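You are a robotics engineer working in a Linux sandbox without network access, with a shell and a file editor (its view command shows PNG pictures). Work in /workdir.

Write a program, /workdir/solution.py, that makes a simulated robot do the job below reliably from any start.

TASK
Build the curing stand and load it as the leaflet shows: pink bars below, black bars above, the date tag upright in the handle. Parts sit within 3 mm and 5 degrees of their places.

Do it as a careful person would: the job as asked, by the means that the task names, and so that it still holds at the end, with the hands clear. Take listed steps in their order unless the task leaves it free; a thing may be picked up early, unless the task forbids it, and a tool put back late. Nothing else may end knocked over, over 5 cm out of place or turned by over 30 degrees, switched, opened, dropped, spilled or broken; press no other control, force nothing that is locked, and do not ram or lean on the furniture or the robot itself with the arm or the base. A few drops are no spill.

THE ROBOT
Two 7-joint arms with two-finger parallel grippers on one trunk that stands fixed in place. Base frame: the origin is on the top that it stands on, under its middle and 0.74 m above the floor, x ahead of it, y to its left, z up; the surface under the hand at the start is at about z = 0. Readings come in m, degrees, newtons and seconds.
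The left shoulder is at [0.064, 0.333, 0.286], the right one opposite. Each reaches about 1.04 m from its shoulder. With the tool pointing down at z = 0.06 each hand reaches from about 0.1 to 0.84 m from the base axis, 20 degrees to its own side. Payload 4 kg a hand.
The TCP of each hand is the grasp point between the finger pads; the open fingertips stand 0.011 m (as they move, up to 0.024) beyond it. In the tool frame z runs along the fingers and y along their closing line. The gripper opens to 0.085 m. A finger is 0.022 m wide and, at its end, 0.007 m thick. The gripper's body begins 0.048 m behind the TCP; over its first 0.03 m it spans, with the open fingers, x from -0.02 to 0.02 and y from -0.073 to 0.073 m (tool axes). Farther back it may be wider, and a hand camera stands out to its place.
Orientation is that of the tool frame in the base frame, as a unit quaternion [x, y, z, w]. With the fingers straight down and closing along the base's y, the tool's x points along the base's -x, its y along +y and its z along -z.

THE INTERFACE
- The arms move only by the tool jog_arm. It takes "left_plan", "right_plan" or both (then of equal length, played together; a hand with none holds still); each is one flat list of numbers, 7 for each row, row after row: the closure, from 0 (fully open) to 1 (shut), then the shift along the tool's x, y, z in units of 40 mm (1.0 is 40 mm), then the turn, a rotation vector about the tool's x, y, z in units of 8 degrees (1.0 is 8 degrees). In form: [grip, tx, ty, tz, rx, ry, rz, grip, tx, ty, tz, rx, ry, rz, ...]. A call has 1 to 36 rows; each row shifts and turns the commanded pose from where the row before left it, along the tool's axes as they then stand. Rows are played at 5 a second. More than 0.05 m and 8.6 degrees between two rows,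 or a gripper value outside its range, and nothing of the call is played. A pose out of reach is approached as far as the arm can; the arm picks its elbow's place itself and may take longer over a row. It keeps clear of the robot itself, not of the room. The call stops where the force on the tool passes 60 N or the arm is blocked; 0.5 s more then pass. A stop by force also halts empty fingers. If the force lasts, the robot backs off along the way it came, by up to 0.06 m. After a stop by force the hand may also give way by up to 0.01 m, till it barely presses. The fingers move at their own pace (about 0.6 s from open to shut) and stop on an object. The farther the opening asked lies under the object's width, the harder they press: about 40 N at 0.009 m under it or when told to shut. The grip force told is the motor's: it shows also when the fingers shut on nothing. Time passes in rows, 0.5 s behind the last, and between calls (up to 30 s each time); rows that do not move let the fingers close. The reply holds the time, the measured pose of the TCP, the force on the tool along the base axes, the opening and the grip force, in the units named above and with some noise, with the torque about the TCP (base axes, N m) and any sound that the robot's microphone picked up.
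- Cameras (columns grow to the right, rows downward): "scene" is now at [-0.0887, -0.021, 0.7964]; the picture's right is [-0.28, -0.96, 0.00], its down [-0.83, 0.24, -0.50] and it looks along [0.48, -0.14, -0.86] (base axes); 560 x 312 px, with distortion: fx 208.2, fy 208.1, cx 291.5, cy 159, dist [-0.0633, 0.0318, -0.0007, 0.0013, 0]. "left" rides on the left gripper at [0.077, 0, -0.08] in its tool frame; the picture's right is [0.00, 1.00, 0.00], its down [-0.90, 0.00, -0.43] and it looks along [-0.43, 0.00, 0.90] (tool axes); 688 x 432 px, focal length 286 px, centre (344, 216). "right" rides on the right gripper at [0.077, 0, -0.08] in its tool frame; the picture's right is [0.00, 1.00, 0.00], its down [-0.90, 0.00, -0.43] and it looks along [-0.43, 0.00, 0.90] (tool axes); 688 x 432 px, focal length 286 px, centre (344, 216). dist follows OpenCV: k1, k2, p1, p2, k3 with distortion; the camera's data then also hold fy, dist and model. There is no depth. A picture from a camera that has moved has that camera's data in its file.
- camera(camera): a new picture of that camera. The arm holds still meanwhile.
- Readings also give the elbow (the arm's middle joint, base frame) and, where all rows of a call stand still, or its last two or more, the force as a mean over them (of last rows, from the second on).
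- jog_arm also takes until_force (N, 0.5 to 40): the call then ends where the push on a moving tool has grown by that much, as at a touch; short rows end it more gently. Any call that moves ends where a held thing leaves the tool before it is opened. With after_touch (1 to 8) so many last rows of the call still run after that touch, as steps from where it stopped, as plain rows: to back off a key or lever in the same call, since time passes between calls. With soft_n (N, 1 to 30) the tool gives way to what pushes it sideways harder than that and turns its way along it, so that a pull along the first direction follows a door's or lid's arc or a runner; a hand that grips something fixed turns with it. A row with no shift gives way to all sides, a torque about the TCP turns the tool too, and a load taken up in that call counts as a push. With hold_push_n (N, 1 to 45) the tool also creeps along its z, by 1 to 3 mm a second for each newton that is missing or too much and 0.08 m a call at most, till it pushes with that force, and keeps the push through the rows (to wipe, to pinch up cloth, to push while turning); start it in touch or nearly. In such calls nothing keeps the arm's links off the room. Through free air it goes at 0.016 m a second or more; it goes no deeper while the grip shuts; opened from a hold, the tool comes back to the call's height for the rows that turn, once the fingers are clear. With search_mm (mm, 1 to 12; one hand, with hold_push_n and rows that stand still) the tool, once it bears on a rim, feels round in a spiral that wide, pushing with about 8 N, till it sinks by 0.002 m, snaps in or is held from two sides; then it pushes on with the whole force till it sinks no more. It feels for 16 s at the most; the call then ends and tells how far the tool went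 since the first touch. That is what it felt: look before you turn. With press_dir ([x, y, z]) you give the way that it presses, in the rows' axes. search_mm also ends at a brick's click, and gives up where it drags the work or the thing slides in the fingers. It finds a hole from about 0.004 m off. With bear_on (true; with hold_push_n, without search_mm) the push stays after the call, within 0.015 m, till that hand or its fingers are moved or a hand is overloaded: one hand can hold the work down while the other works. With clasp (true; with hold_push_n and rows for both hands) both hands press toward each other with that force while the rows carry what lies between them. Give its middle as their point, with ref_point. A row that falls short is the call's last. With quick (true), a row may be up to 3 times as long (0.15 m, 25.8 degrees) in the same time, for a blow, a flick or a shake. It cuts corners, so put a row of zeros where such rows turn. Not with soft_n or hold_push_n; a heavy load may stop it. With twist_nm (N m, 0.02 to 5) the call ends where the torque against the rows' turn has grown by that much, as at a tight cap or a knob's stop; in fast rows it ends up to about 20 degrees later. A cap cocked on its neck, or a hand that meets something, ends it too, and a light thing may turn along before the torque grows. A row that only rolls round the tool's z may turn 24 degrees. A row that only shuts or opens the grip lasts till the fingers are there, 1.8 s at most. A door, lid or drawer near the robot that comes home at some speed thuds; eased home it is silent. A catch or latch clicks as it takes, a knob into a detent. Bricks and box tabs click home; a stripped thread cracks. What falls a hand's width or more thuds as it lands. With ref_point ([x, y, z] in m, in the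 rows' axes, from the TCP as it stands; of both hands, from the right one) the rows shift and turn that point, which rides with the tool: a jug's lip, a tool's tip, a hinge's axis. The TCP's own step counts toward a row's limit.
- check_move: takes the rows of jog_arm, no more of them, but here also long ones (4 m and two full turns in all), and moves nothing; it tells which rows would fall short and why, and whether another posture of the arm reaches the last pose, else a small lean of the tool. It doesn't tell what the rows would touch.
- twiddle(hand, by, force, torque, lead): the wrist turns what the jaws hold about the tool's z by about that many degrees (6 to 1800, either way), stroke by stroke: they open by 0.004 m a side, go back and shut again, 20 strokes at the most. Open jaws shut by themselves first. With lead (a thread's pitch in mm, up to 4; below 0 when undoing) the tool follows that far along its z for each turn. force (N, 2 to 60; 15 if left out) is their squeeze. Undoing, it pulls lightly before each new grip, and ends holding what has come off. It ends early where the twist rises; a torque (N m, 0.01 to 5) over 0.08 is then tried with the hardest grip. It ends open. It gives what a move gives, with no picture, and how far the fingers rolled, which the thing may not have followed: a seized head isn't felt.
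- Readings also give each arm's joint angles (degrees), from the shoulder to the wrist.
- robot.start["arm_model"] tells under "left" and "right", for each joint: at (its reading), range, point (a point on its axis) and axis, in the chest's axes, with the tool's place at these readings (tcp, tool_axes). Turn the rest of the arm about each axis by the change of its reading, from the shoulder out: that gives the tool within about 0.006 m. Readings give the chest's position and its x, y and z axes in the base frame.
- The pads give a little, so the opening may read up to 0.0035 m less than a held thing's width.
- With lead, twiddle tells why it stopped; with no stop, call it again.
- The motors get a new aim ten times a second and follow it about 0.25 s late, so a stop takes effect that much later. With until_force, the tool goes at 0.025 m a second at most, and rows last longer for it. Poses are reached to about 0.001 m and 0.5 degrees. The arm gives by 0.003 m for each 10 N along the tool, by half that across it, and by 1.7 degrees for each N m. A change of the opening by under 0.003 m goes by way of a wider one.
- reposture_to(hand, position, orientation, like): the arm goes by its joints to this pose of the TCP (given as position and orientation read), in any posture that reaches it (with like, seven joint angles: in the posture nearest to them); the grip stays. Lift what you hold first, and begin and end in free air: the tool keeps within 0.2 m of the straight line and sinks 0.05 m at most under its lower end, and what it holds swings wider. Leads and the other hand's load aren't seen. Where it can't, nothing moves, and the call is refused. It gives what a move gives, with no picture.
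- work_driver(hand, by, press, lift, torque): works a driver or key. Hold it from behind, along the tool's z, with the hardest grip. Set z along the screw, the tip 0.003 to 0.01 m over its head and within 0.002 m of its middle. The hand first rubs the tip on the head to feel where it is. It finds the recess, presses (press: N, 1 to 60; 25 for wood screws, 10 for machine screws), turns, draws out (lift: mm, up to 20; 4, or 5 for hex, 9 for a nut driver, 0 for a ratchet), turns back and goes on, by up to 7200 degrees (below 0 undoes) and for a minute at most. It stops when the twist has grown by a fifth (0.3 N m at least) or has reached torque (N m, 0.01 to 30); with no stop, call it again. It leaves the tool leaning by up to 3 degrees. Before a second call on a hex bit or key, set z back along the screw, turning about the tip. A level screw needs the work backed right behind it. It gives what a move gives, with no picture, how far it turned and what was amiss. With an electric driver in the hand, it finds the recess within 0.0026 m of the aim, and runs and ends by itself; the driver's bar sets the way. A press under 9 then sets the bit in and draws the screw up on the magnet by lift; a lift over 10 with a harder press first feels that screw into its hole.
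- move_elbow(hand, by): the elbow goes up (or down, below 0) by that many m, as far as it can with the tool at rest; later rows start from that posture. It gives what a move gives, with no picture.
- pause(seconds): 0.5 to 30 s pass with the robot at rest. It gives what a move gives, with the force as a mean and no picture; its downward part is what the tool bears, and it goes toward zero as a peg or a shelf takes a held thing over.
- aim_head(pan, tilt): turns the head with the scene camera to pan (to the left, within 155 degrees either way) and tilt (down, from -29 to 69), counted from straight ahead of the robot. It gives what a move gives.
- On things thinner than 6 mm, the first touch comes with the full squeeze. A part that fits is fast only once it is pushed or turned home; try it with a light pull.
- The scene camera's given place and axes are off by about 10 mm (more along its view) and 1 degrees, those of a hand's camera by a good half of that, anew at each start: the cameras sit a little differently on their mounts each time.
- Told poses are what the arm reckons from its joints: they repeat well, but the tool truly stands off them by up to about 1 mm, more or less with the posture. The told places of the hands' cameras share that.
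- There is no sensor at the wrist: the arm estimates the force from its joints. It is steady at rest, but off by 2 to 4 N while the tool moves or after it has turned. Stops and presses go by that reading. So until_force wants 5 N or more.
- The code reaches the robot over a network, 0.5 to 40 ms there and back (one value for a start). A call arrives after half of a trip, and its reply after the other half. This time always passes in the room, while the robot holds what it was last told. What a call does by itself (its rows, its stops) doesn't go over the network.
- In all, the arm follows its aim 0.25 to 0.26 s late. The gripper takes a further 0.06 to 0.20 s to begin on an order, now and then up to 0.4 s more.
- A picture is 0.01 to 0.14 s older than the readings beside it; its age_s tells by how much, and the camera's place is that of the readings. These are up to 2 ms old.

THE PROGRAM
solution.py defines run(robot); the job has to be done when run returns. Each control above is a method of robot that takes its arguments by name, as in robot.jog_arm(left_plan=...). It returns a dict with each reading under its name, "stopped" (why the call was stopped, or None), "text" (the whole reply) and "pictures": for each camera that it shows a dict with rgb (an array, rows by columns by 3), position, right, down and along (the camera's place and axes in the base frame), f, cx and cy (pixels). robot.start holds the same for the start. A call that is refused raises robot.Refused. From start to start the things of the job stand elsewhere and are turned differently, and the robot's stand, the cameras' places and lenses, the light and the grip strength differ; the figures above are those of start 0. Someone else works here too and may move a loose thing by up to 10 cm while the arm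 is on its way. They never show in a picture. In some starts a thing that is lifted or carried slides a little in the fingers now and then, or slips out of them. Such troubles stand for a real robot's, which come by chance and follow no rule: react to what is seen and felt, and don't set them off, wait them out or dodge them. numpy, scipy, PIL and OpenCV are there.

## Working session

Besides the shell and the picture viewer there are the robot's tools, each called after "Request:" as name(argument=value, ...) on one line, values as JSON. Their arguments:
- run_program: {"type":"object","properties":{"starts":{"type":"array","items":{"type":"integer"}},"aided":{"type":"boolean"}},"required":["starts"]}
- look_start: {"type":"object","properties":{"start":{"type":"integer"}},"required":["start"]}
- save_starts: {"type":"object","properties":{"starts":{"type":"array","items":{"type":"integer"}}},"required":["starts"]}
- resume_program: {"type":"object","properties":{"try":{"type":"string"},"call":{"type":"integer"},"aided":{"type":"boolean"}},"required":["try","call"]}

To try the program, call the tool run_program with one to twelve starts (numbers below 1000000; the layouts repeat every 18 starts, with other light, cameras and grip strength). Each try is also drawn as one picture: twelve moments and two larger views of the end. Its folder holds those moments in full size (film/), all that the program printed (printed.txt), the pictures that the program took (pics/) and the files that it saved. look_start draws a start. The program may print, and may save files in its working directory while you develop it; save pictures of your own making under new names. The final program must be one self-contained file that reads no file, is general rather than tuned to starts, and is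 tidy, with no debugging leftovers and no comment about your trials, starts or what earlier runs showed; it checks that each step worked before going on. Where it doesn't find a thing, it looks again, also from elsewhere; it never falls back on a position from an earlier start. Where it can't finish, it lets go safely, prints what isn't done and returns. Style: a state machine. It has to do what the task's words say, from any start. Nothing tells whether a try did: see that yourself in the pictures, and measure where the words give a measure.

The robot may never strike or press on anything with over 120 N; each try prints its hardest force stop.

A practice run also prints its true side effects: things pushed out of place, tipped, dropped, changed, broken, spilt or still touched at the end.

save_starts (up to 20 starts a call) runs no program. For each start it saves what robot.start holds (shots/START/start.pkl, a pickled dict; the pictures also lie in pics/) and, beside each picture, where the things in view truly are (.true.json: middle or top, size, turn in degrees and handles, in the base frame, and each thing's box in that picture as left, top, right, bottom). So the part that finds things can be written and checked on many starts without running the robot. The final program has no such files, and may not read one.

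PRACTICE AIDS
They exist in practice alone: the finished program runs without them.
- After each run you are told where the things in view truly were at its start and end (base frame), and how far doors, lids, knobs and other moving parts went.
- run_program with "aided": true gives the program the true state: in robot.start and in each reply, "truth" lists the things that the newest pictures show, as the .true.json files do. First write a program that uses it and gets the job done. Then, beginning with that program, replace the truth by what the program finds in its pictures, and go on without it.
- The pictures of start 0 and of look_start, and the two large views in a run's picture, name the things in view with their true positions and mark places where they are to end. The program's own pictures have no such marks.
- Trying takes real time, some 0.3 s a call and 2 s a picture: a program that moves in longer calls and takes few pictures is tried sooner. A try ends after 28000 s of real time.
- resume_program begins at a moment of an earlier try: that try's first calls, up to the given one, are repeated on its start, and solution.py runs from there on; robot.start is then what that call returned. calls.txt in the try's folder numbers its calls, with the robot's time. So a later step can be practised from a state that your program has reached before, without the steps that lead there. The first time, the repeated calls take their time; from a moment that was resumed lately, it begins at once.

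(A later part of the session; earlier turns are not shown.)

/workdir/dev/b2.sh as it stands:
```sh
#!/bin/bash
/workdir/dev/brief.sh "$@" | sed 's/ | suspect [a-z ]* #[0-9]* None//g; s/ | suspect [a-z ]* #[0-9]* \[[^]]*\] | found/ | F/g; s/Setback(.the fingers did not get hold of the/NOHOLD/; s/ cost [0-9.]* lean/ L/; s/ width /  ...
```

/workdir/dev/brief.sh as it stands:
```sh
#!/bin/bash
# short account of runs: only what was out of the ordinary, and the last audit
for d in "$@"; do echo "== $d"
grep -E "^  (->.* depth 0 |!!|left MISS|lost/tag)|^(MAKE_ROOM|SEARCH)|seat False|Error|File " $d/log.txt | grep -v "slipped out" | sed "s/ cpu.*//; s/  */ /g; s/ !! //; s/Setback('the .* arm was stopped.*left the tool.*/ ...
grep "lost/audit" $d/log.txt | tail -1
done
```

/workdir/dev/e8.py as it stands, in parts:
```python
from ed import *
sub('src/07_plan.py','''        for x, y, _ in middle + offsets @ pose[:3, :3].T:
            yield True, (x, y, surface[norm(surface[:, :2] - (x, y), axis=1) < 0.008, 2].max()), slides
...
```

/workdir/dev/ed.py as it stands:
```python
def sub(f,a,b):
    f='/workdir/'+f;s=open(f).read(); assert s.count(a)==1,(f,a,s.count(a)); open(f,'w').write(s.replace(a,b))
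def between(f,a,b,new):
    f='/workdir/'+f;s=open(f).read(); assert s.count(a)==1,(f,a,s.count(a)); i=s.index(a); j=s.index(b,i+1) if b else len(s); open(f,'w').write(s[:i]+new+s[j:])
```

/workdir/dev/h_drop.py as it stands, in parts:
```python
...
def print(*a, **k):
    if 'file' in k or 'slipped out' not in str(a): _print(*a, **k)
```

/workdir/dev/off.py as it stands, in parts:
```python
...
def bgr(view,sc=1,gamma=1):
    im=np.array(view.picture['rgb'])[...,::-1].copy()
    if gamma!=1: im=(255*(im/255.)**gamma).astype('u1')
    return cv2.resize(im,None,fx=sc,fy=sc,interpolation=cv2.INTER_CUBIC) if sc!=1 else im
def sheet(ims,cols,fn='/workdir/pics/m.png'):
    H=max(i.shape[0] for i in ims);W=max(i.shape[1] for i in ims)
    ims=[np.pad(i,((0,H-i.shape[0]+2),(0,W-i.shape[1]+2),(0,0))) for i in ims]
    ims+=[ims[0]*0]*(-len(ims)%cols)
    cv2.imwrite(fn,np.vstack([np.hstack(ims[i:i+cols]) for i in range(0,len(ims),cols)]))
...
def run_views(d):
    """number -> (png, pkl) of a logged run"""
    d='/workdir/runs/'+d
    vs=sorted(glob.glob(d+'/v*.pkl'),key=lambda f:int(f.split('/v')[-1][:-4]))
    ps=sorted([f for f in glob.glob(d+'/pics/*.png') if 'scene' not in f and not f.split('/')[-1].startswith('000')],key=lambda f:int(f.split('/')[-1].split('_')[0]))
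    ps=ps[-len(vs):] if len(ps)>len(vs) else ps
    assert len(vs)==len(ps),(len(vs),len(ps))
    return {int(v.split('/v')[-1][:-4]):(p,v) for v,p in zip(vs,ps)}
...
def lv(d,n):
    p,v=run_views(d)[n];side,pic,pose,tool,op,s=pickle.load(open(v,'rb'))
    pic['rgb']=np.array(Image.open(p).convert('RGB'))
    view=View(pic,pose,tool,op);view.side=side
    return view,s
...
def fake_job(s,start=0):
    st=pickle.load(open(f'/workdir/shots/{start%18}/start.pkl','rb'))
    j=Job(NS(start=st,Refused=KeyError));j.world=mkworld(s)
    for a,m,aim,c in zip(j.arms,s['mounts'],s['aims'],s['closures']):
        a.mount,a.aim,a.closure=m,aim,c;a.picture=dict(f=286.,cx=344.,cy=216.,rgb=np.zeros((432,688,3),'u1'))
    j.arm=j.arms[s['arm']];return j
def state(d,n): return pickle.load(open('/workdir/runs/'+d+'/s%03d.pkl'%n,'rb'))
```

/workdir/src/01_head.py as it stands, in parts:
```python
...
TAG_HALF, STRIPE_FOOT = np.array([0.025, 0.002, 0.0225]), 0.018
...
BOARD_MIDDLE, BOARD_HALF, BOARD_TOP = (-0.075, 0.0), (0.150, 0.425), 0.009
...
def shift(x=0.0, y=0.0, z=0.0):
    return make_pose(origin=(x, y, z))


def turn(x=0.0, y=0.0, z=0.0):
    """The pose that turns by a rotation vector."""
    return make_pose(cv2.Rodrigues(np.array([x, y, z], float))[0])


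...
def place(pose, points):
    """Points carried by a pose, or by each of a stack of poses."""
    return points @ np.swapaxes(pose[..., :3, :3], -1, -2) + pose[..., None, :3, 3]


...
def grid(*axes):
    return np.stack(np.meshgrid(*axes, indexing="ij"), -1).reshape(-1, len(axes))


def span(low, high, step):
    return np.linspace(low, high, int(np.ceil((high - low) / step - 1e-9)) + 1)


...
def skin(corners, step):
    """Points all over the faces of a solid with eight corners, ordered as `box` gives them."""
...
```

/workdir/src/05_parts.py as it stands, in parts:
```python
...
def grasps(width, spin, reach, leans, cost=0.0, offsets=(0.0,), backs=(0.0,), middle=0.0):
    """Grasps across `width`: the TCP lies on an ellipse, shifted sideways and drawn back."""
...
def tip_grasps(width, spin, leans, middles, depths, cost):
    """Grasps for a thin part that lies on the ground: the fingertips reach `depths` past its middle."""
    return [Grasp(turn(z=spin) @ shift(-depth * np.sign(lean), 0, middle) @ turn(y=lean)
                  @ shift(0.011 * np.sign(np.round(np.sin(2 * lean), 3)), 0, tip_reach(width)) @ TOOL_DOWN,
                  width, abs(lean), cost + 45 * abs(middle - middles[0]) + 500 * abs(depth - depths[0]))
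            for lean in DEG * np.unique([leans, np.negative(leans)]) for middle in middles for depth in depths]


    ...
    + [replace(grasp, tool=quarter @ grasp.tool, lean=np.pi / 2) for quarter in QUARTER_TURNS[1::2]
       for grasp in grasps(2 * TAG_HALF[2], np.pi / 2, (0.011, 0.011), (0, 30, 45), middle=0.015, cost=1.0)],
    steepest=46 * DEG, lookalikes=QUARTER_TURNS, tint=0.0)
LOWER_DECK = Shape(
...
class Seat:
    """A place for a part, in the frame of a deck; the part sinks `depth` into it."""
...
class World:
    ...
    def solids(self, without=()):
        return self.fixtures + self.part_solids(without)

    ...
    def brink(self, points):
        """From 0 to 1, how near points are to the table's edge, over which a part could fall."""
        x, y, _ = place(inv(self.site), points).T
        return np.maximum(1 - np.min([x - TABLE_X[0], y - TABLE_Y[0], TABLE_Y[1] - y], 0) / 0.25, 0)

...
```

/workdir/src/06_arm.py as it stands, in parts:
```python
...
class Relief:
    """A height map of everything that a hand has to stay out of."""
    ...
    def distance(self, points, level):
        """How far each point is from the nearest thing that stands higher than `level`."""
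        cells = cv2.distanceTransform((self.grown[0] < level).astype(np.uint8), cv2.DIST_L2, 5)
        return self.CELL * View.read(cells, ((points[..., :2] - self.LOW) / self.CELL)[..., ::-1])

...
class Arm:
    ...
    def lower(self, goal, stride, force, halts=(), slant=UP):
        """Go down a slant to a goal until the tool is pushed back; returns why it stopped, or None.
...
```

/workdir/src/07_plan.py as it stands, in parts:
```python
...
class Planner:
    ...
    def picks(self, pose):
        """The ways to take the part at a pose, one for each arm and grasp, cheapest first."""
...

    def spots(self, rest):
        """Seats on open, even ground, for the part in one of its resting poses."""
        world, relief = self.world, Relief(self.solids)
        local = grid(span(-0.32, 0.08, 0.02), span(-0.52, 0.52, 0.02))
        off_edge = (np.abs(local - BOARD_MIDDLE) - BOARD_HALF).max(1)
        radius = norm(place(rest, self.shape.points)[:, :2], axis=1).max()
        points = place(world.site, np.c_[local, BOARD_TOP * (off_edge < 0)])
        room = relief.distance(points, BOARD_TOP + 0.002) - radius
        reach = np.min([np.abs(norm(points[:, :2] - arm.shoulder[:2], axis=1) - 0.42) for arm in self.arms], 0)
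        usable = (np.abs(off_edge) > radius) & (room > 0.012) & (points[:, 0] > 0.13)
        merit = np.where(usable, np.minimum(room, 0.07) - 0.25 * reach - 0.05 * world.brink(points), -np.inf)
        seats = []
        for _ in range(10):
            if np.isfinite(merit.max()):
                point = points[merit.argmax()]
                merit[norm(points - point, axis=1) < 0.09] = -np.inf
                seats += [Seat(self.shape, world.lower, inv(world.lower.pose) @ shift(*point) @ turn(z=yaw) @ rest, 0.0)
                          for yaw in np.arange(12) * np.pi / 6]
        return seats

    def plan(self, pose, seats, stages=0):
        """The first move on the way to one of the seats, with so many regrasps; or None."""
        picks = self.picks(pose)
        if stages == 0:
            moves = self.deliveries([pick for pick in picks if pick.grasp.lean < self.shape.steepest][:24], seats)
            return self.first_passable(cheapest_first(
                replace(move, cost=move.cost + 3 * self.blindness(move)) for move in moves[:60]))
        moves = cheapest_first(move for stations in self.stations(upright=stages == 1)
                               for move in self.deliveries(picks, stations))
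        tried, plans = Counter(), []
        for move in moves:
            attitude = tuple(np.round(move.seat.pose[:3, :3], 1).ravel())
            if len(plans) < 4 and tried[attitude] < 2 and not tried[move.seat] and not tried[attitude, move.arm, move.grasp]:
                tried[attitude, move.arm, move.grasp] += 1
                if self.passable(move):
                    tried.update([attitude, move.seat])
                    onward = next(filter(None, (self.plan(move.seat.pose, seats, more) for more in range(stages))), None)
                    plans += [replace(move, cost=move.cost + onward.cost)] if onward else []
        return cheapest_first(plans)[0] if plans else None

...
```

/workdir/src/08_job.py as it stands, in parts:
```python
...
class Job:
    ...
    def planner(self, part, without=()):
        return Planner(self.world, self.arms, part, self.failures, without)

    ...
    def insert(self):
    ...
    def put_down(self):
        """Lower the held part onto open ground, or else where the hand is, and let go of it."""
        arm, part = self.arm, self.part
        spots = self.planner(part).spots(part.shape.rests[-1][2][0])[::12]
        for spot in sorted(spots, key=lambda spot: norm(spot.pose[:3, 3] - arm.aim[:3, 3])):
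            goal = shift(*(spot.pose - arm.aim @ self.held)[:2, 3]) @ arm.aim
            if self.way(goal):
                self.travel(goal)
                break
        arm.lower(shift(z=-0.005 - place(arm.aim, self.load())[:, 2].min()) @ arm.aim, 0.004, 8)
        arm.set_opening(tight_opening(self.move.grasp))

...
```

```bash
cd /workdir && grep -n -A22 "^DRAG" runs/033_start9/log.txt | cut -c1-190 | head -30; grep -n -A16 "^DRAG" runs/033_start6/log.txt | cut -c1-190 | head -18; cat dev/off.py
```

```text
1230:DRAG (#537)
1231-   #538 1128s jog_arm r rows=34  p=[ 267.6 -694.3  330. ] F=[ 0.  2. -0.] w=85.3 g=0 J=[-20  20  59  86 -18  83  19]
1232-   #539 1131s move_elbow r rows=0 {'by': 0.2} p=[ 267.6 -694.5  330.1] F=[0. 1. 0.] w=85.3 g=0 J=[-57  15   5  85  -1  80   2]
1233-      text ['right hand out of reach, approached as far as the arm can: row 1']
1234-   #540 1137s jog_arm l rows=30  p=[ 312.8 -120.6  135.6] F=[ 2.  3. -5.] w=85.3 g=0 J=[ 49  39 -19  86  14  58 -12]
1235-   #541 1138s jog_arm l rows=3  p=[ 316.2 -120.4  135.8] F=[ 2.  4. -3.] w=85.3 g=0 J=[ 48  39 -19  86  14  57 -11]
1236-   #542 1140s jog_arm l rows=3  p=[ 316.2 -120.5  135.8] F=[ 2.  4. -3.] w=0.0 g=29 J=[ 49  39 -19  86  14  57 -11]
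1237-   #543 1142s jog_arm l rows=6  p=[ 317.1 -120.3   61. ] F=[ 1.  5. -2.] w=0.0 g=29 J=[ 50  45 -17  90  16  47 -13]
1238-   #544 1145s jog_arm l rows=16 {'until_force': 7.0} p=[ 315.7 -120.1   45.5] F=[1. 0. 0.] w=0.0 g=29 J=[ 50  47 -16  90  17  46 -14] STOP stopped in row 11 (left hand): the force on th
1239-   #545 1146s jog_arm l rows=5 {'hold_push_n': 7.0, 'press_dir': [0.002732114748819451, 0.0007320307452913022, 0.9999959998319929]} p=[ 310.  -111.6   45.3] F=[ 3. -5.  7.] w=0.0 g=27 J
1240-      err [ 1.81 -4.49 -0.2  -0.39 -0.44 -0.  ]
1241-   #546 1148s jog_arm l rows=6 {'hold_push_n': 7.0, 'press_dir': [-0.006928193989431704, 0.004000112003136087, 0.9999679991039749]} p=[300.7 -94.5  45.3] F=[ 1. -6.  8.] w=0.0 g=27 J=[ 
1242-      err [ 0.02 -0.37 -0.   -0.27 -0.24 -0.1 ]
1243-   #547 1149s jog_arm l rows=5 {'hold_push_n': 7.0, 'press_dir': [-0.0034606742920053847, 0.002002076004959235, 0.9999920076806195]} p=[293.1 -81.   45.2] F=[ 2. -5.  8.] w=0.0 g=29 J=[
1244-      err [-0.08  0.14 -0.1  -0.11 -0.2  -0.1 ]
1245-   #548 1151s jog_arm l rows=5 {'hold_push_n': 7.0, 'press_dir': [-0.0007293006007239062, 0.0027313806059988486, 0.9999960038323255]} p=[285.3 -67.   39.5] F=[-0. -6.  4.] w=0.0 g=27 J=
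1246-      err [-0.37  1.16 -5.7   0.39  0.44 -0.1 ]
1247-   #549 1152s jog_arm l rows=5 {'hold_push_n': 7.0, 'press_dir': [0.012383653497463032, -0.002545462174212311, 0.9999200796805587]} p=[278.4 -55.6  39.3] F=[ 2. -6.  5.] w=0.0 g=27 J=[ 
1248-      err [ 0.24 -0.43 -0.2  -0.2   0.11 -0.1 ]
1249-   #550 1154s jog_arm l rows=5 {'hold_push_n': 7.0, 'press_dir': [0.0007293006007239062, -0.0027313806059988486, 0.9999960038323255]} p=[270.3 -42.8  39.2] F=[ 4. -8.  5.] w=0.0 g=27 J=
1250-      err [-0.35 -0.62 -0.1  -0.16 -0.04 -0.1 ]
1251-   #551 1156s jog_arm l rows=5 {'hold_push_n': 7.0, 'press_dir': [-0.0, -0.0, 1.0]} p=[264.4 -32.   39.5] F=[  5. -11.   3.] w=0.0 g=27 J=[ 50  39 -15 112  18  31 -18]
1252-      err [ 1.25 -2.8   0.3  -0.53 -0.23  0.16]
780:DRAG (#343)
781-   #344 730s jog_arm r rows=36  p=[ 268.5 -692.7  330.1] F=[ 0. -2. -2.] w=85.3 g=0 J=[-21  19  55  86 -16  83  17]
782-   #345 731s move_elbow r rows=0 {'by': 0.2} p=[ 268.5 -692.7  330.3] F=[ 0. -1. -3.] w=85.3 g=0 J=[-28  17  44  86 -12  82  13]
783-      text ['right hand out of reach, approached as far as the arm can: row 1']
784-   #346 738s jog_arm l rows=30  p=[ 206.4 -102.3  133.8] F=[-0. -0. -0.] w=85.3 g=0 J=[ 63  32 -12  99   9  50 -79]
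785-   #347 739s jog_arm l rows=3  p=[ 206.4 -102.3  133.8] F=[-0. -0.  0.] w=0.0 g=19 J=[ 63  32 -12  99   9  50 -79]
786-   #348 741s jog_arm l rows=6  p=[ 206.6 -102.4   63.4] F=[-0. -1. -2.] w=0.0 g=19 J=[ 64  39 -10 102  10  40 -80]
787-   #349 744s jog_arm l rows=16 {'until_force': 7.0} p=[ 208.2 -104.1   45.5] F=[-1. -0.  0.] w=0.0 g=17 J=[ 65  41 -10 103  11  37 -80] STOP stopped in row 13 (left hand): the force on t
788-   #350 746s jog_arm l rows=5 {'hold_push_n': 7.0, 'press_dir': [-0.0, 0.003999984000064002, 0.9999920000320003]} p=[203.4 -97.2  45.5] F=[ 2. -2.  7.] w=0.0 g=17 J=[ 65  40 -10 105  11 
789-      err [ 1.45 -3.92 -0.   -0.57 -0.23  0.11]
790-   #351 748s jog_arm l rows=6 {'hold_push_n': 7.0, 'press_dir': [-0.003993944084782813, -0.006003915945176768, 0.9999740003639951]} p=[195.6 -82.4  45.6] F=[ 3. -3.  8.] w=0.0 g=17 J=[ 6
791-      err [-0.09  0.05  0.1  -0.46  0.   -0.34]
792-   #352 749s jog_arm l rows=5 {'hold_push_n': 7.0, 'press_dir': [-1.1999844002027975e-05, -0.003999948000675991, 0.9999920001039986]} p=[189.7 -71.1  44.9] F=[ 3. -2.  6.] w=0.0 g=19 J=[
793-      err [ 0.26  0.53 -0.7   0.11  0.23  0.12]
794-   #353 750s jog_arm l rows=5 {'hold_push_n': 7.0, 'press_dir': [0.003993944084782813, 0.006003915945176768, 0.9999740003639951]} p=[182.6 -58.1  39.6] F=[2. 0. 5.] w=0.0 g=19 J=[ 66  38
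795-      err [-0.58  2.71 -5.3   0.34 -0.12  0.23]
796-   #354 752s jog_arm l rows=7  p=[181.1 -57.   77.1] F=[-2.  0. -1.] w=0.0 g=19 J=[ 66  33 -10 112   9  37 -82]
--
import glob,pickle,json,time,sys
exec(''.join(open(f).read() for f in sorted(glob.glob('/workdir/src/*.py'))))
np.set_printoptions(precision=2,suppress=True,linewidth=200)
LOGS={int(f.split('start')[1].split('/')[0]):f for f in glob.glob('/workdir/runs/00[67]_start*/log.pkl')}
def truth(s): return json.load(open(f'/workdir/shots/{s%18}/pics/000_scene.true.json'))['things']
def mkview(side,r,p,mount=CAMERA_MOUNT):
    tool=make_pose((camera_pose(p)@inv(CAMERA_MOUNT))[:3,:3],r[side+'_position'])
    return View(p,tool@mount,tool,r[side+'_grip_width'])
def draw(im,view,shape,pose,solids=(),col=(0,255,255),sc=1):
    px,n,_=trace(shape,pose,np.eye(3),view,solids)
    for q in px: cv2.circle(im,tuple(np.round(((q+0.5)*sc-0.5)*8).astype(int)),6,col,-1,cv2.LINE_AA,3)
def bgr(view,sc=1,gamma=1):
    im=np.array(view.picture['rgb'])[...,::-1].copy()
    if gamma!=1: im=(255*(im/255.)**gamma).astype('u1')
    return cv2.resize(im,None,fx=sc,fy=sc,interpolation=cv2.INTER_CUBIC) if sc!=1 else im
def sheet(ims,cols,fn='/workdir/pics/m.png'):
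    H=max(i.shape[0] for i in ims);W=max(i.shape[1] for i in ims)
    ims=[np.pad(i,((0,H-i.shape[0]+2),(0,W-i.shape[1]+2),(0,0))) for i in ims]
    ims+=[ims[0]*0]*(-len(ims)%cols)
    cv2.imwrite(fn,np.vstack([np.hstack(ims[i:i+cols]) for i in range(0,len(ims),cols)]))
def load(s):
    site,L=pickle.load(open(LOGS[s],'rb'))
    V=[];fr=[]
    for side in ('left','right'):
        E=sorted([e for e in L if e[0]==side],key=lambda e:e[1])
        vs=[mkview(side,r,p) for sd,t,r,p in E]
        mount,frame=calibrate(vs,site);fr.append(frame)
        for (sd,t,r,p) in E:
            v=mkview(side,r,p,mount);v.tag=sd[0]+t;V.append(v)
    return fr,V
def wire(im,view,c,col=(0,255,255),sc=1):
    q=(view.project(c)+0.5)*sc-0.5
    for i in range(8):
        for k in (1,2,4):
            if not i&k: cv2.line(im,tuple(np.round(q[i]*8).astype(int)),tuple(np.round(q[i|k]*8).astype(int)),col,1,cv2.LINE_AA,3)
from types import SimpleNamespace as NS
def fake_arms(s=0):
    st=pickle.load(open(f'/workdir/shots/{s%18}/start.pkl','rb'))
    return [Arm(NS(start=st),sd,dict(st)) for sd in ('left','right')]
from PIL import Image
def run_views(d):
    """number -> (png, pkl) of a logged run"""
    d='/workdir/runs/'+d
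    vs=sorted(glob.glob(d+'/v*.pkl'),key=lambda f:int(f.split('/v')[-1][:-4]))
    ps=sorted([f for f in glob.glob(d+'/pics/*.png') if 'scene' not in f and not f.split('/')[-1].startswith('000')],key=lambda f:int(f.split('/')[-1].split('_')[0]))
    ps=ps[-len(vs):] if len(ps)>len(vs) else ps
    assert len(vs)==len(ps),(len(vs),len(ps))
    return {int(v.split('/v')[-1][:-4]):(p,v) for v,p in zip(vs,ps)}
def mkworld(s):
    w=World(s['site']);w.lower.pose=s['lower']
    for p,(pose,lost,seat) in zip(w.parts,s['parts']): p.pose,p.lost,p.seat=pose,lost,None if seat is None else w.seats[seat]
    return w
def lv(d,n):
    p,v=run_views(d)[n];side,pic,pose,tool,op,s=pickle.load(open(v,'rb'))
    pic['rgb']=np.array(Image.open(p).convert('RGB'))
    view=View(pic,pose,tool,op);view.side=side
    return view,s
def crop(im,c,h,w=None):
    w=w or h;c=np.array(c).astype(int);im=np.pad(im,((h,h),(w,w),(0,0)));c=np.clip(c,0,[im.shape[1]-2*w,im.shape[0]-2*h])
    return im[c[1]:c[1]+2*h,c[0]:c[0]+2*w]
def fake_job(s,start=0):
    st=pickle.load(open(f'/workdir/shots/{start%18}/start.pkl','rb'))
    j=Job(NS(start=st,Refused=KeyError));j.world=mkworld(s)
    for a,m,aim,c in zip(j.arms,s['mounts'],s['aims'],s['closures']):
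        a.mount,a.aim,a.closure=m,aim,c;a.picture=dict(f=286.,cx=344.,cy=216.,rgb=np.zeros((432,688,3),'u1'))
    j.arm=j.arms[s['arm']];return j
def state(d,n): return pickle.load(open('/workdir/runs/'+d+'/s%03d.pkl'%n,'rb'))
```

```bash
cd /workdir/dev && cat t_drag.py; cat > t_x.py <<'E'
from off import *
s=state('033_start13',685); j=fake_job(s,13); w=j.world
tag=w.parts[1]; print(tag.pose, 'site', (inv(w.site)@tag.pose))
for p in w.parts: print(p.shape.name, 1000*(inv(w.site)@p.pose)[:3,3], bool(p.seat))
pl=j.planner(tag); print(len(pl.picks(tag.pose)))
R=run_views('033_start13'); print([k for k in R if 670<k<690])
ims=[]
for n in [k for k in R if 672<k<686][-2:]:
    v,_=lv('033_start13',n); ims.append(bgr(v))
sheet(ims,2)
E
python3 t_x.py
```

```text
from off import *
import re
cases=[a.split(':') for a in sys.argv[1:]]
for d,n in cases:
    n=int(n);j=fake_job(state(d,n),int(d.split('start')[1]));w=j.world;j.searches=12;t0=time.time()
    for p in w.due(): 
        q=inv(w.site)@p.pose
        print(d,n,p.shape.name,'site',np.round(1000*q[:3,3]),'up',np.round(q[2,:3],2),'z',np.round(q[:3,2],2))
    st=j.choose()
    if st is State.MAKE_ROOM: st=j.make_room()
    if st is State.APPROACH: m=j.move;print('   move',m.part.shape.name,m.arm.side,'%.1f lean %.0f'%(m.cost,m.grasp.lean/DEG),np.round(1000*m.seat.pose[:3,3]),end=' ')
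    if st is State.DRAG: m=j.pull;print('   drag',j.part.shape.name,m.arm.side,m.on_top,'%.1f'%m.cost,np.round(1000*(inv(w.site)@m.tool)[:3,3]),'z',m.tool[:3,2],'x',m.tool[:3,0],np.round(1000*m.way),end=' ')
    print(st.name,'%.0fs'%(time.time()-t0))
[[-0.93  0.   -0.37  0.28]
 [-0.37 -0.    0.93  0.08]
 [ 0.    1.    0.    0.01]
 [ 0.    0.    0.    1.  ]] site [[-0.93  0.   -0.37 -0.11]
 [-0.37 -0.    0.93  0.06]
 [ 0.    1.    0.    0.01]
 [ 0.    0.    0.    1.  ]]
upper deck [  0.01   0.82 145.56] True
date tag [-110.88   57.43   11.  ] False
post [ -44.02 -135.03   83.02] True
pink bar [-1.03 95.61 69.01] True
black bar [ -1.24  45.62 181.64] True
post [-44.13 135.16  83.59] True
pink bar [-0.83 45.26 68.94] True
black bar [  0.07  95.93 181.46] True
post [ 41.66 135.95  83.17] True
pink bar [ -0.66 -44.83  68.83] True
black bar [  0.7  -44.19 181.29] True
post [  42.21 -135.28   82.07] True
pink bar [ -0.38 -95.47  68.5 ] True
black bar [  0.68 -94.   180.77] True
0
[674, 676, 678, 680, 682, 685]
```

View /workdir/pics/m.png

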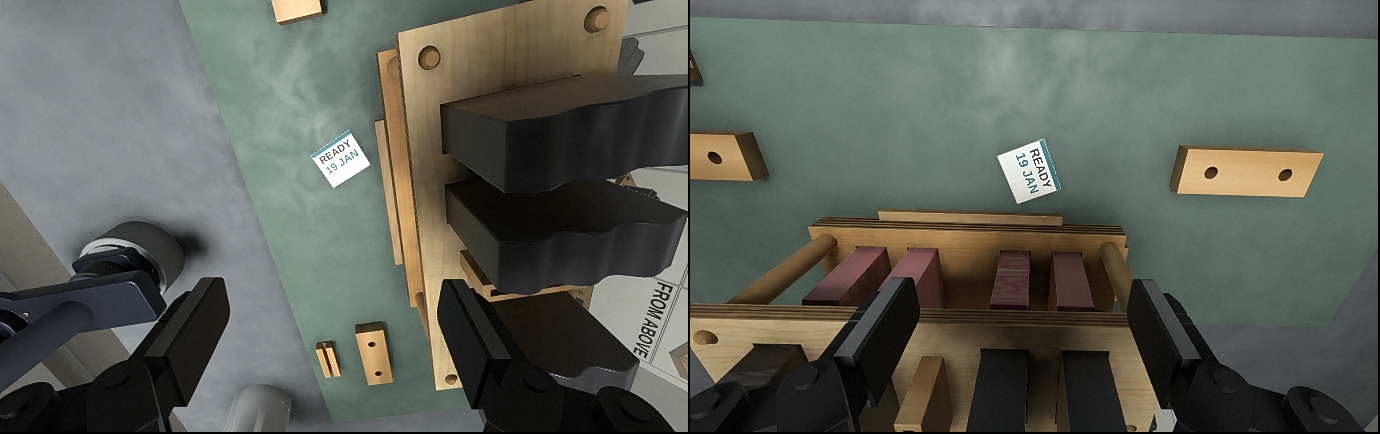

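```bash
cd /workdir && cp -r src src_bak_033 && python3 - <<'E'
import sys; sys.path.insert(0,'dev')
from ed import *
sub('src/05_parts.py','''       for grasp in grasps(2 * TAG_HALF[2], np.pi / 2, (0.011, 0.011), (0, 30, 45), middle=0.015, cost=1.0)],''',
'''       for grasp in grasps(2 * TAG_HALF[2], np.pi / 2, (0.011, 0.011), (0, 30, 45), middle=0.015, cost=1.0)
       + tip_grasps(2 * TAG_HALF[2], np.pi / 2, (45, 60, 75, 90), (0.014, 0.0), (0.004, 0.0008), 2.0)],''')
between('src/07_plan.py','    def spots(self, rest):','    def plan(self, pose','''    def spots(self, rest):
        """Seats on open, even ground, for the part in one of its resting poses; one list for each place."""
        world, relief = self.world, Relief(self.solids)
        places = np.array([shift(x, y) for x, y in grid(span(-0.32, 0.08, 0.02), span(-0.52, 0.52, 0.02))])
        poses = places[:, None] @ np.array([turn(z=k * np.pi / 6) @ rest for k in range(12)])
        outlines = place(poses, skin(self.shape.solids[0], 0.03))
        off_edge = (np.abs(outlines[..., :2] - BOARD_MIDDLE) - BOARD_HALF).max(-1)
        poses[..., 2, 3] += BOARD_TOP * (off_edge[..., 0] < 0)
        room = relief.distance(place(world.site, outlines), BOARD_TOP + 0.002).min(-1)
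        usable = (np.abs(off_edge).min(-1) > 0.008) & (np.ptp(np.sign(off_edge), axis=-1) == 0) & (room > 0.012)
        points = place(world.site, places[:, :3, 3])
        reach = np.min([np.abs(norm(points[:, :2] - arm.shoulder[:2], axis=1) - 0.42) for arm in self.arms], 0)
        merit = np.where(usable, np.minimum(room, 0.07), -0.03).mean(1) - 0.25 * reach - 0.05 * world.brink(points)
        merit[~usable.any(1) | (points[:, 0] < 0.13)] = -np.inf
        spots = []
        while len(spots) < 10 and np.isfinite(merit.max()):
            best = merit.argmax()
            merit[norm(points - points[best], axis=1) < 0.09] = -np.inf
            spots += [[Seat(self.shape, world.lower, inv(world.lower.pose) @ world.site @ pose, 0.0)
                       for pose in poses[best, usable[best]]]]
        return [seat for seats in spots for seat in seats]

''')
E
grep -n "between\|def sub" dev/ed.py; cat dev/ed.py; grep -n "CHOOSE" runs/029_start5/log.txt | head -8;  grep -n "^DRAG" runs/02[789]_start5/log.txt runs/030_start5/log.txt
```

```text
1:def sub(f,a,b):
3:def between(f,a,b,new):
def sub(f,a,b):
    f='/workdir/'+f;s=open(f).read(); assert s.count(a)==1,(f,a,s.count(a)); open(f,'w').write(s.replace(a,b))
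def between(f,a,b,new):
    f='/workdir/'+f;s=open(f).read(); assert s.count(a)==1,(f,a,s.count(a)); i=s.index(a); j=s.index(b,i+1) if b else len(s); open(f,'w').write(s[:i]+new+s[j:])
2:CHOOSE (#402)
22:CHOOSE (#414)
43:CHOOSE (#422)
60:CHOOSE (#431)
79:CHOOSE (#441)
110:CHOOSE (#455)
129:CHOOSE (#466)
148:CHOOSE (#472)
runs/027_start5/log.txt:5:DRAG (#402)
runs/027_start5/log.txt:66:DRAG (#434)
runs/028_start5/log.txt:5:DRAG (#402)
runs/028_start5/log.txt:53:DRAG (#427)
runs/028_start5/log.txt:97:DRAG (#448)
runs/028_start5/log.txt:147:DRAG (#472)
runs/028_start5/log.txt:189:DRAG (#493)
runs/028_start5/log.txt:233:DRAG (#515)
runs/028_start5/log.txt:277:DRAG (#536)
runs/028_start5/log.txt:320:DRAG (#557)
runs/029_start5/log.txt:5:DRAG (#402)
runs/029_start5/log.txt:113:DRAG (#455)
runs/030_start5/log.txt:5:DRAG (#505)
runs/030_start5/log.txt:44:DRAG (#526)
runs/030_start5/log.txt:79:DRAG (#545)
runs/030_start5/log.txt:104:DRAG (#559)
```

```bash
cd /workdir && python3 - <<'E'
import sys; sys.path.insert(0,'dev')
from ed import *
sub('src/07_plan.py','''in one of its resting poses; one list for each place."""''','''in one of its resting poses."""''')
sub('src/07_plan.py','''        spots = []
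        while len(spots) < 10 and np.isfinite(merit.max()):
            best = merit.argmax()
            merit[norm(points - points[best], axis=1) < 0.09] = -np.inf
            spots += [[Seat(self.shape, world.lower, inv(world.lower.pose) @ world.site @ pose, 0.0)
                       for pose in poses[best, usable[best]]]]
        return [seat for seats in spots for seat in seats]
''','''        seats = []
        while len(seats) < 120 and np.isfinite(merit.max()):
            best = merit.argmax()
            merit[norm(points - points[best], axis=1) < 0.09] = -np.inf
            seats += [Seat(self.shape, world.lower, inv(world.lower.pose) @ world.site @ pose, 0.0)
                      for pose in poses[best, usable[best]]]
        return seats
''')
sub('src/08_job.py','''.spots(part.shape.rests[-1][2][0])[::12]''','''.spots(part.shape.rests[-1][2][0])''')
E
cd dev && sed 's/^import re/_t=Planner.touches\nPlanner.touches=lambda s,p:(t for t in _t(s,p) if not t[0])/' t_drag.py > t_drag2.py
(python3 t_drag2.py 029_start5:402 029_start5:455 030_start5:505 030_start5:526 030_start5:545 027_start5:434 &
python3 t_drag2.py 033_start13:659 033_start13:685 033_start6:343 033_start16:329 033_start9:537 033_start10:390 033_start10:396; wait) 2>&1 | cut -c1-200
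```

```text
029_start5 402 post site [ 84. -33.  10.] up [0.02 1.   0.01] z [-0.   -1.    0.01]
   drag post right False 7.5 [84. 53. 38.] z [ 0.  0. -1.] x [-1.  0.  0.] [   0. -150.    0.] DRAG 3s
029_start5 455 post site [  85. -157.    9.] up [-0.25  0.97 -0.  ] z [-0.  1. -0.]
   drag post right False 10.7 [  82. -247.   39.] z [ 0.    0.42 -0.91] x [ 0.87 -0.45 -0.21] [-0. 75.  0.] DRAG 3s
030_start5 505 post site [  85. -171.    9.] up [ 1.    0.08 -0.  ] z [-0.03 -1.   -0.  ]
   drag post right False 11.1 [  84. -259.   38.] z [-0.    0.21 -0.98] x [ 0.87 -0.49 -0.1 ] [-0. 60.  0.] DRAG 3s
030_start5 526 post site [  88. -196.    9.] up [1.   0.08 0.  ] z [ 0. -1.  0.]
CHOOSE 5s
030_start5 545 post site [  89. -232.    9.] up [1.   0.08 0.  ] z [ 0.01 -1.    0.  ]
   drag post right False 4.2 [  85. -155.   38.] z [ 0.    0.67 -0.74] x [ 0.87 -0.37 -0.33] [  0. -85.   0.] DRAG 5s
027_start5 434 post site [85. 24.  9.] up [0.99 0.1  0.  ] z [-0. -1.  0.]
   drag post right False 6.1 [ 85. -62.  37.] z [ 0.  0. -1.] x [-1.  0.  0.] [  1. 276.   0.] DRAG 3s
033_start13 659 date tag site [-102.   34.   31.] up [ 0.01 -0.    1.  ] z [0.01 0.   1.  ]
   drag date tag right False 1.2 [-92.  14.  53.] z [ 0.42  0.   -0.91] x [-0.91  0.   -0.42] [-32.  56.   0.] DRAG 5s
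033_start13 685 date tag site [-111.   57.   11.] up [0. 1. 0.] z [-0.37  0.93  0.  ]
   move date tag right 10.6 lean 90 [413. 260.  11.] APPROACH 14s
033_start6 343 post site [-181.  104.   18.] up [0.27 0.96 0.  ] z [-0.2   0.98  0.  ]
033_start6 343 post site [-120. -215.   78.] up [-0.01 -0.    1.  ] z [0.01 0.   1.  ]
033_start6 343 post site [-120. -280.   78.] up [-0.01 -0.01  1.  ] z [0.01 0.01 1.  ]
   move post right 0.7 lean 20 [ 435. -216.   83.] APPROACH 1s
033_start16 329 post site [-121.  281.   77.] up [-0.01  0.    1.  ] z [ 0.01 -0.    1.  ]
033_start16 329 post site [-116.  152.   18.] up [-0.12  0.99 -0.  ] z [-0.99 -0.15 -0.  ]
   move post left 0.5 lean 10 [485. 155.  83.] APPROACH 1s
033_start9 537 post site [-120.  280.   77.] up [-0.01  0.    1.  ] z [ 0.01 -0.    1.  ]
033_start9 537 post site [-94.   3.  21.] up [ 0.26  0.97 -0.  ] z [-0.01 -1.   -0.  ]
   move post left 0.4 lean 0 [484. 105.  83.] APPROACH 1s
033_start10 390 black bar site [-121.  394.   50.] up [0.   0.01 1.  ] z [0.01 0.   1.  ]
033_start10 390 black bar site [-111.   54.   51.] up [ 0. -0.  1.] z [-0. -0.  1.]
033_start10 390 black bar site [ 132. -306.   14.] up [0. 1. 0.] z [ 0.71 -0.7   0.  ]
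   move black bar left 0.9 lean 30 [392. -74. 182.] APPROACH 1s
033_start10 396 black bar site [-121.  394.   50.] up [0.   0.01 1.  ] z [0.01 0.   1.  ]
033_start10 396 black bar site [-111.   54.   51.] up [ 0. -0.  1.] z [-0. -0.  1.]
033_start10 396 black bar site [-178.  -71.   50.] up [-0.01  0.   -1.  ] z [-0.   -0.01 -1.  ]
033_start10 396 black bar site [ 132. -306.   14.] up [0. 1. 0.] z [ 0.71 -0.7   0.  ]
   move black bar left 0.9 lean 30 [392. -74. 182.] APPROACH 1s
```

```bash
cd /workdir && dev/b2.sh runs/033_start17 | tail -32 | cut -c1-200; sed -n 1250,1262p runs/033_start9/log.txt | grep -o "#[0-9]* .*s jog\|p=.*F=\[[^]]*\]" | paste - - | cut -c1-120
```

```text
DROP black bar at [303 -17 236] #527 | S#529 | found black bar 0.58 [297 -33 20] u[-0.01 1 0.02]
 -> black bar 7 left L 105 w75 from [296 -32 20] to [282 -29 23 ]
SLIP | S#548 | found black bar 0.66 [284 -27 22] u[0 1 0]
 -> black bar 7 right L 45 w75 from [283 -27 21] to [262 130 50 ]
SLIP | S#570 | found black bar 0.63 [331 2 27] u[-0.04 1 0.02]
 -> black bar 7 left L 120 w75 from [330 1.76 26] to [421 430 23 ]
held black bar False #587 [0 0 0 0 0 0]
 -> black bar 7 left L 45 w75 from [421 430 22] to [442 -189 50 ]
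held black bar True #634 [-0.2 0.4 3.3 0.2 -0.3 0.2]
held black bar False #654 [0 0 0 0 0 0]
NOHOLD black bar') | S#657 | found black bar 0.67 [454 -322 51] u[0 -0.01 1 ]
DROP black bar at [438 -52 347] #673 | S#675 | F black bar 0.70 [438 -96 52] u[0.01 -0.38 0.92]
 -> black bar 4 right L 45 w75 from [438 -96 52 ] to [262 30 50 ] | S#710 | found black bar 0.58 [442 23 170] u[0 1 -0.05] |  left MISS |  left MISS |  left MISS |  left MISS |  left MISS |  left MISS
Setback('the black bar does not go into its place')
held black bar True #795 [-0.1 0.1 4.7 0 -0.2 -0 ] |  left MISS |  left MISS |  left MISS |  left MISS |  left MISS |  left MISS |  left MISS
Setback('the black bar does not go into its place') |  left MISS |  left MISS |  left MISS |  left MISS |  left MISS |  left MISS |  left MISS
Setback('the black bar does not go into its place')
SLIP | S#991 | found black bar 0.63 [550 347 41] u[0.99 0.07 -0.09] |  left MISS |  left MISS |  left MISS |  left MISS |  left MISS |  left MISS |  left MISS
Setback('the black bar does not go into its place') |  left MISS |  left MISS |  left MISS |  left MISS |  left MISS |  left MISS |  left MISS
Setback('the black bar does not go into its place') |  left MISS |  left MISS |  left MISS |  left MISS |  left MISS |  left MISS |  left MISS
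Setback('the black bar does not go into its place') |  left MISS |  left MISS |  left MISS |  left MISS |  left MISS |  left MISS |  left MISS
Setback('the black bar does not go into its place') |  left MISS |  left MISS |  left MISS |  left MISS |  left MISS |  left MISS
held black bar True #1361 [-0.7 -0 3.3 -0.2 -5.6 0 ] |  left MISS
Setback('the black bar does not go into its place') |  left MISS |  left MISS |  left MISS |  left MISS |  left MISS |  left MISS |  left MISS
Setback('the black bar does not go into its place') |  left MISS |  left MISS |  left MISS |  left MISS |  left MISS |  left MISS |  left MISS
Setback('the black bar does not go into its place') |  left MISS |  left MISS |  left MISS |  left MISS |  left MISS |  left MISS |  left MISS
Setback('the black bar does not go into its place')
SLIP | S#1618 | found black bar 0.81 [270 31 50] u[-0 0 1] |  left MISS |  left MISS |  left MISS |  left MISS |  left MISS |  left MISS |  left MISS
Setback('the black bar does not go into its place') |  left MISS |  left MISS |  left MISS |  left MISS |  left MISS |  left MISS |  left MISS
Setback('the black bar does not go into its place') |  left MISS |  left MISS |  left MISS |  left MISS |  left MISS |  left MISS |  left MISS
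Setback('the black bar does not go into its place')
  lost/audit up1.1/0.2
#551 1156s jog	p=[264.4 -32.   39.5] F=[  5. -11.   3.]
#552 1157s jog	p=[252.4 -28.2  39.6] F=[ -1. -29.   5.]
#553 1159s jog	p=[251.5 -14.1  72.5] F=[-1. -7. -2.]
#554 1160s jog	p=[253.7 -25.3  79.7] F=[ 0. -1. -2.]
#555 1162s jog	p=[252.6 -28.8  79.8] F=[ 0. -2. -2.]
#556 1164s jog	p=[252.2 -28.9 190.7] F=[ 1. -1. -1.]
#557 1165s jog	p=[252.2 -28.9 190.5] F=[ 1. -0. -1.]
#558 1170s jog	p=[243.9  22.3 249.9] F=[ 3. -2. -0.]
```

```bash
cd /workdir/dev && sed -n '/^CARRY (#66/,/^ALIGN (#72/p' ../runs/033_start17/log.txt | grep -v "err\|look" | cut -c1-150 | sed 's/ J=\[[^]]*\]//; s/jog_arm //' | head -64; cat > t_x.py <<'E'
from off import *
R=run_views('033_start17'); ks=[k for k in R if 660<k<730]; print(ks)
ims=[]
for n in ks[:12]:
    v,_=lv('033_start17',n); im=bgr(v,0.55,0.7); cv2.putText(im,str(n),(5,15),0,0.5,(0,255,255),1); ims.append(im)
sheet(ims,4)
E
python3 t_x.py
```

```text
[661, 663, 665, 671, 677, 679, 681, 683, 685, 688, 690, 696, 700, 702, 705, 710, 712, 714, 716, 720, 726, 729]
```

View /workdir/pics/m.png

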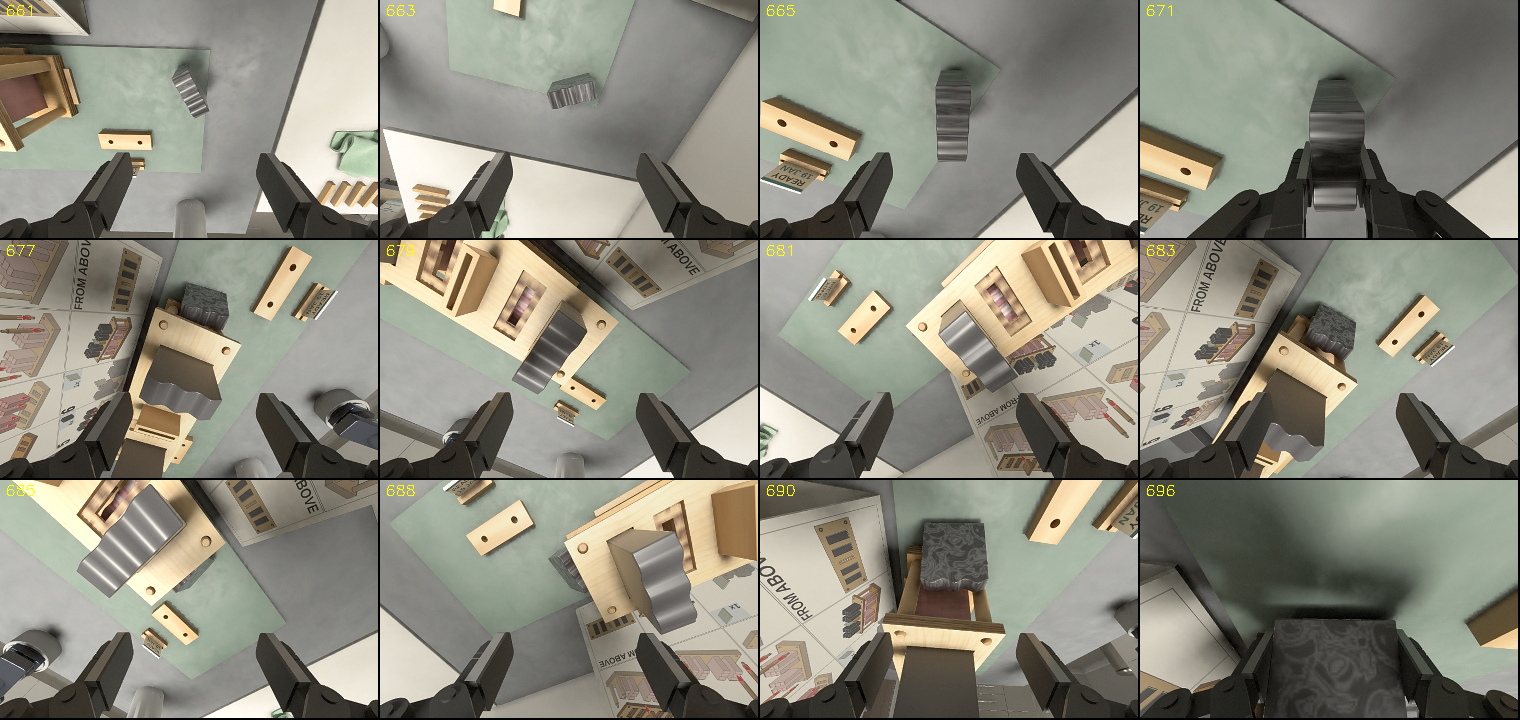

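```bash
cd /workdir && awk '/#690 /{p=1} /#730 /{exit} p' runs/033_start17/log.txt | grep -v "  err\| look" | sed 's/ J=\[[^]]*\]//; s/jog_arm //; s/ sig .* at / at /' | cut -c1-140 | head -70
```

```text
      fit black bar s=0.78 n=114 d [-0.83 -0.45  0.02  0.54  0.04 -0.26] at [437.42 -96.76  52.12]
GRASP (#690)
   #691 1371s r rows=6  p=[ 439.4 -112.3  183. ] F=[-0.  1. -1.] w=84.7 g=0
   #692 1372s r rows=3  p=[ 439.4 -112.3  183. ] F=[-0.  1. -1.] w=84.7 g=0
   #693 1374s r rows=6  p=[ 439.  -112.9  119.2] F=[-0.  1. -1.] w=84.7 g=0
   #694 1378s r rows=18 {'until_force': 12} p=[ 440.1 -111.7   36.5] F=[0. 1. 0.] w=84.7 g=0
   #695 1380s r rows=3  p=[ 439.6 -111.7   36.7] F=[ 0.  0. -0.] w=75.2 g=32
      fit0 black bar s=0.73 n=25 d [-0.76  0.03  1.05 -0.02 -0.16  0.04] at [437.1  -95.67  51.45]
      fit0 black bar s=0.73 n=25 d [-0.14  0.03  1.34 -0.02 -0.1   0.03] at [437.11 -95.74  51.53]
      fit black bar s=0.73 n=25 d [-0.76  0.03  1.05 -0.02 -0.16  0.04] at [437.1  -95.67  51.45]
   #697 1382s r rows=6  p=[ 439.8 -111.5   66.6] F=[-0.  2. -3.] w=75.2 g=32
CARRY (#697)
   #698 1390s r rows=36  p=[253.8  36.3 136. ] F=[-1.  0. -6.] w=75.2 g=32
   #699 1391s r rows=4  p=[254.   36.  133.2] F=[ 0.  1. -6.] w=75.2 g=32
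ALIGN (#699)
      fit0 black bar s=0.80 n=25 d [-0.76  0.01  0.46 -0.06  0.14  0.09] at [263.07  30.79 153.13]
      fit0 black bar s=0.76 n=22 d [ 0.18  0.    0.12 -0.06 -0.03  0.1 ] at [261.28  31.77 153.59]
      fit black bar s=0.80 n=25 d [-0.76  0.01  0.46 -0.06  0.16  0.09] at [263.07  30.78 153.13]
      fit lower deck s=0.66 n=89 d [-0.67  0.65 -0.49 -0.01 -0.01 -0.04] at [441.78  71.47  32.49]
   #701 1393s r rows=9  p=[252.6  36.5  42.9] F=[ 2. -1. -4.] w=75.2 g=32
      fit0 black bar s=0.84 n=25 d [-0.   -0.    0.11 -0.02  0.17  0.04] at [261.75  31.24  62.75]
      fit0 black bar s=0.80 n=22 d [ 0.2   0.    0.14 -0.05 -0.03  0.08] at [259.88  32.27  63.26]
      fit black bar s=0.84 n=25 d [-0.   -0.    0.11 -0.02  0.16  0.03] at [261.75  31.24  62.75]
      fit lower deck s=0.00 n=0 d [0. 0. 0. 0. 0. 0.] at [441.78  71.47  32.49]
INSERT (#702)
   #703 1395s r rows=5 {'until_force': 8.0} p=[252.7  36.3  34.6] F=[-1.  0. -2.] w=75.2 g=32
   #704 1397s r rows=5 {'until_force': 8.0} p=[252.6  36.5  29.9] F=[0. 0. 0.] w=75.2 g=32 STOP stopped in row 5 (right hand): the force on 
      fit0 black bar s=0.00 n=0 d [0. 0. 0. 0. 0. 0.] at [261.61  31.57  49.9 ]
      fit0 black bar s=0.83 n=21 d [ 0.22  0.    0.14 -0.05 -0.02  0.08] at [259.72  32.6   50.36]
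      fit black bar s=0.00 n=0 d [0. 0. 0. 0. 0. 0.] at [261.61  31.57  49.9 ]
RELEASE (#705)
   #706 1398s r rows=3  p=[252.6  36.5  29.8] F=[ 1.  0. -1.] w=83.2 g=0
   #707 1400s r rows=7  p=[252.5  36.4  69.4] F=[-1.  2. -0.] w=83.2 g=0
CHECK (#707)
   #708 1402s r rows=7  p=[254.4  36.  136.1] F=[-1.  2. -1.] w=83.2 g=0
   #709 1403s r rows=3  p=[254.4  35.9 136. ] F=[-1.  2. -1.] w=83.2 g=0
      fit lower deck s=0.59 n=50 d [-0.1   0.11 -0.09 -0.01  0.   -0.02] at [441.68  71.58  32.4 ]
      fit black bar s=0.78 n=115 d [-1.29  1.48  0.04 -0.23 -0.14  0.48] at [260.29  33.08  49.93]
      fit date tag s=0.81 n=124 d [-0.23  0.6  -0.47 -0.18 -0.15  0.01] at [ 249.69 -176.45   35.05]
      fit black bar s=0.06 n=71 d [ 0.11  0.32  0.02 -0.01  0.   -0.1 ] at [443.73 -24.14 181.13]
  lost ['black bar']
CHOOSE (#710)
SEARCH (#710)
   #711 1411s r rows=34  p=[443.6 -24.1 250.4] F=[-0.  0.  4.] w=83.2 g=0
   #713 1415s r rows=17  p=[443.5 -24.3 250.6] F=[-0. -0.  3.] w=83.2 g=0
   #715 1419s r rows=17  p=[442.9 -23.5 250.8] F=[-2.  1.  2.] w=83.2 g=0
      fit black bar s=0.74 n=97 d [-0.46 -1.01 -0.08  0.25  0.13  0.43] at [259.84  32.07  49.85]
      fit black bar s=0.23 n=80 d [-0.56 -0.18  0.45  0.27 -0.36  1.11] at [ 64.73 -10.08  41.95]
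      fit black bar s=0.26 n=92 d [-0.02  0.15 -0.03  0.67 -0.34  1.84] at [65.26 -9.76 41.47]
      fit black bar s=0.25 n=86 d [-2.47  1.41  2.68  0.16 -2.47  2.9 ] at [62.81 -8.5  40.18]
      fit black bar s=0.20 n=86 d [-0.7   0.25  0.75 -0.3  -0.48 -0.36] at [64.58 -9.65 38.25]
  !! found black bar 0.58 [442.  23. 170.] up [ 0.    1.   -0.05]
  lost [] cpu 1.9
CHOOSE (#716)
  -> black bar 4 left cost 0.3 lean 0 width 28 depth 6 from [260.29  33.08  49.93] to [442.92 115.54 181.48] cpu 0.7
APPROACH (#716)
   #717 1428s r rows=31  p=[ 268.1 -692.8  331.8] F=[-1.  0.  5.] w=83.2 g=0
   #718 1434s l rows=28  p=[258.1  33.8 135.1] F=[5. 2. 0.] w=83.2 g=0
   #719 1436s move_elbow l rows=0 {'by': 0.2} p=[258.1  33.8 134.9] F=[ 5.  2. -0.] w=83.2 g=0
      text ['left hand out of reach, approached as far as the arm can: row 1']
      fit black bar s=0.80 n=103 d [-0.09 -0.62  0.3  -0.4   0.13  0.07] at [260.21  32.46  50.23]
GRASP (#720)
   #721 1438s l rows=6  p=[258.5  32.6 135. ] F=[ 6.  1. -1.] w=83.2 g=0
   #722 1439s l rows=3  p=[258.5  32.6 134.9] F=[ 6.  1. -1.] w=50.4 g=0
   #723 1440s l rows=3  p=[257.5  33.5 120.9] F=[5. 2. 0.] w=50.4 g=0
   #724 1443s l rows=9 {'until_force': 12} p=[260.7  32.6  84.4] F=[0. 1. 1.] w=50.4 g=0
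   #725 1444s l rows=3  p=[260.6  32.6  84.5] F=[0. 1. 1.] w=27.9 g=32
      fit0 black bar s=0.81 n=65 d [ 0.38  0.15 -0.74 -0.04  0.16  0.1 ] at [260.29  32.    50.98]
      fit0 black bar s=0.81 n=65 d [ 0.32  0.15 -0.97 -0.04  0.09  0.1 ] at [260.29  32.    50.98]
      fit black bar s=0.81 n=65 d [ 0.38  0.15 -0.74 -0.04  0.16  0.1 ] at [260.29  32.    50.98]
```

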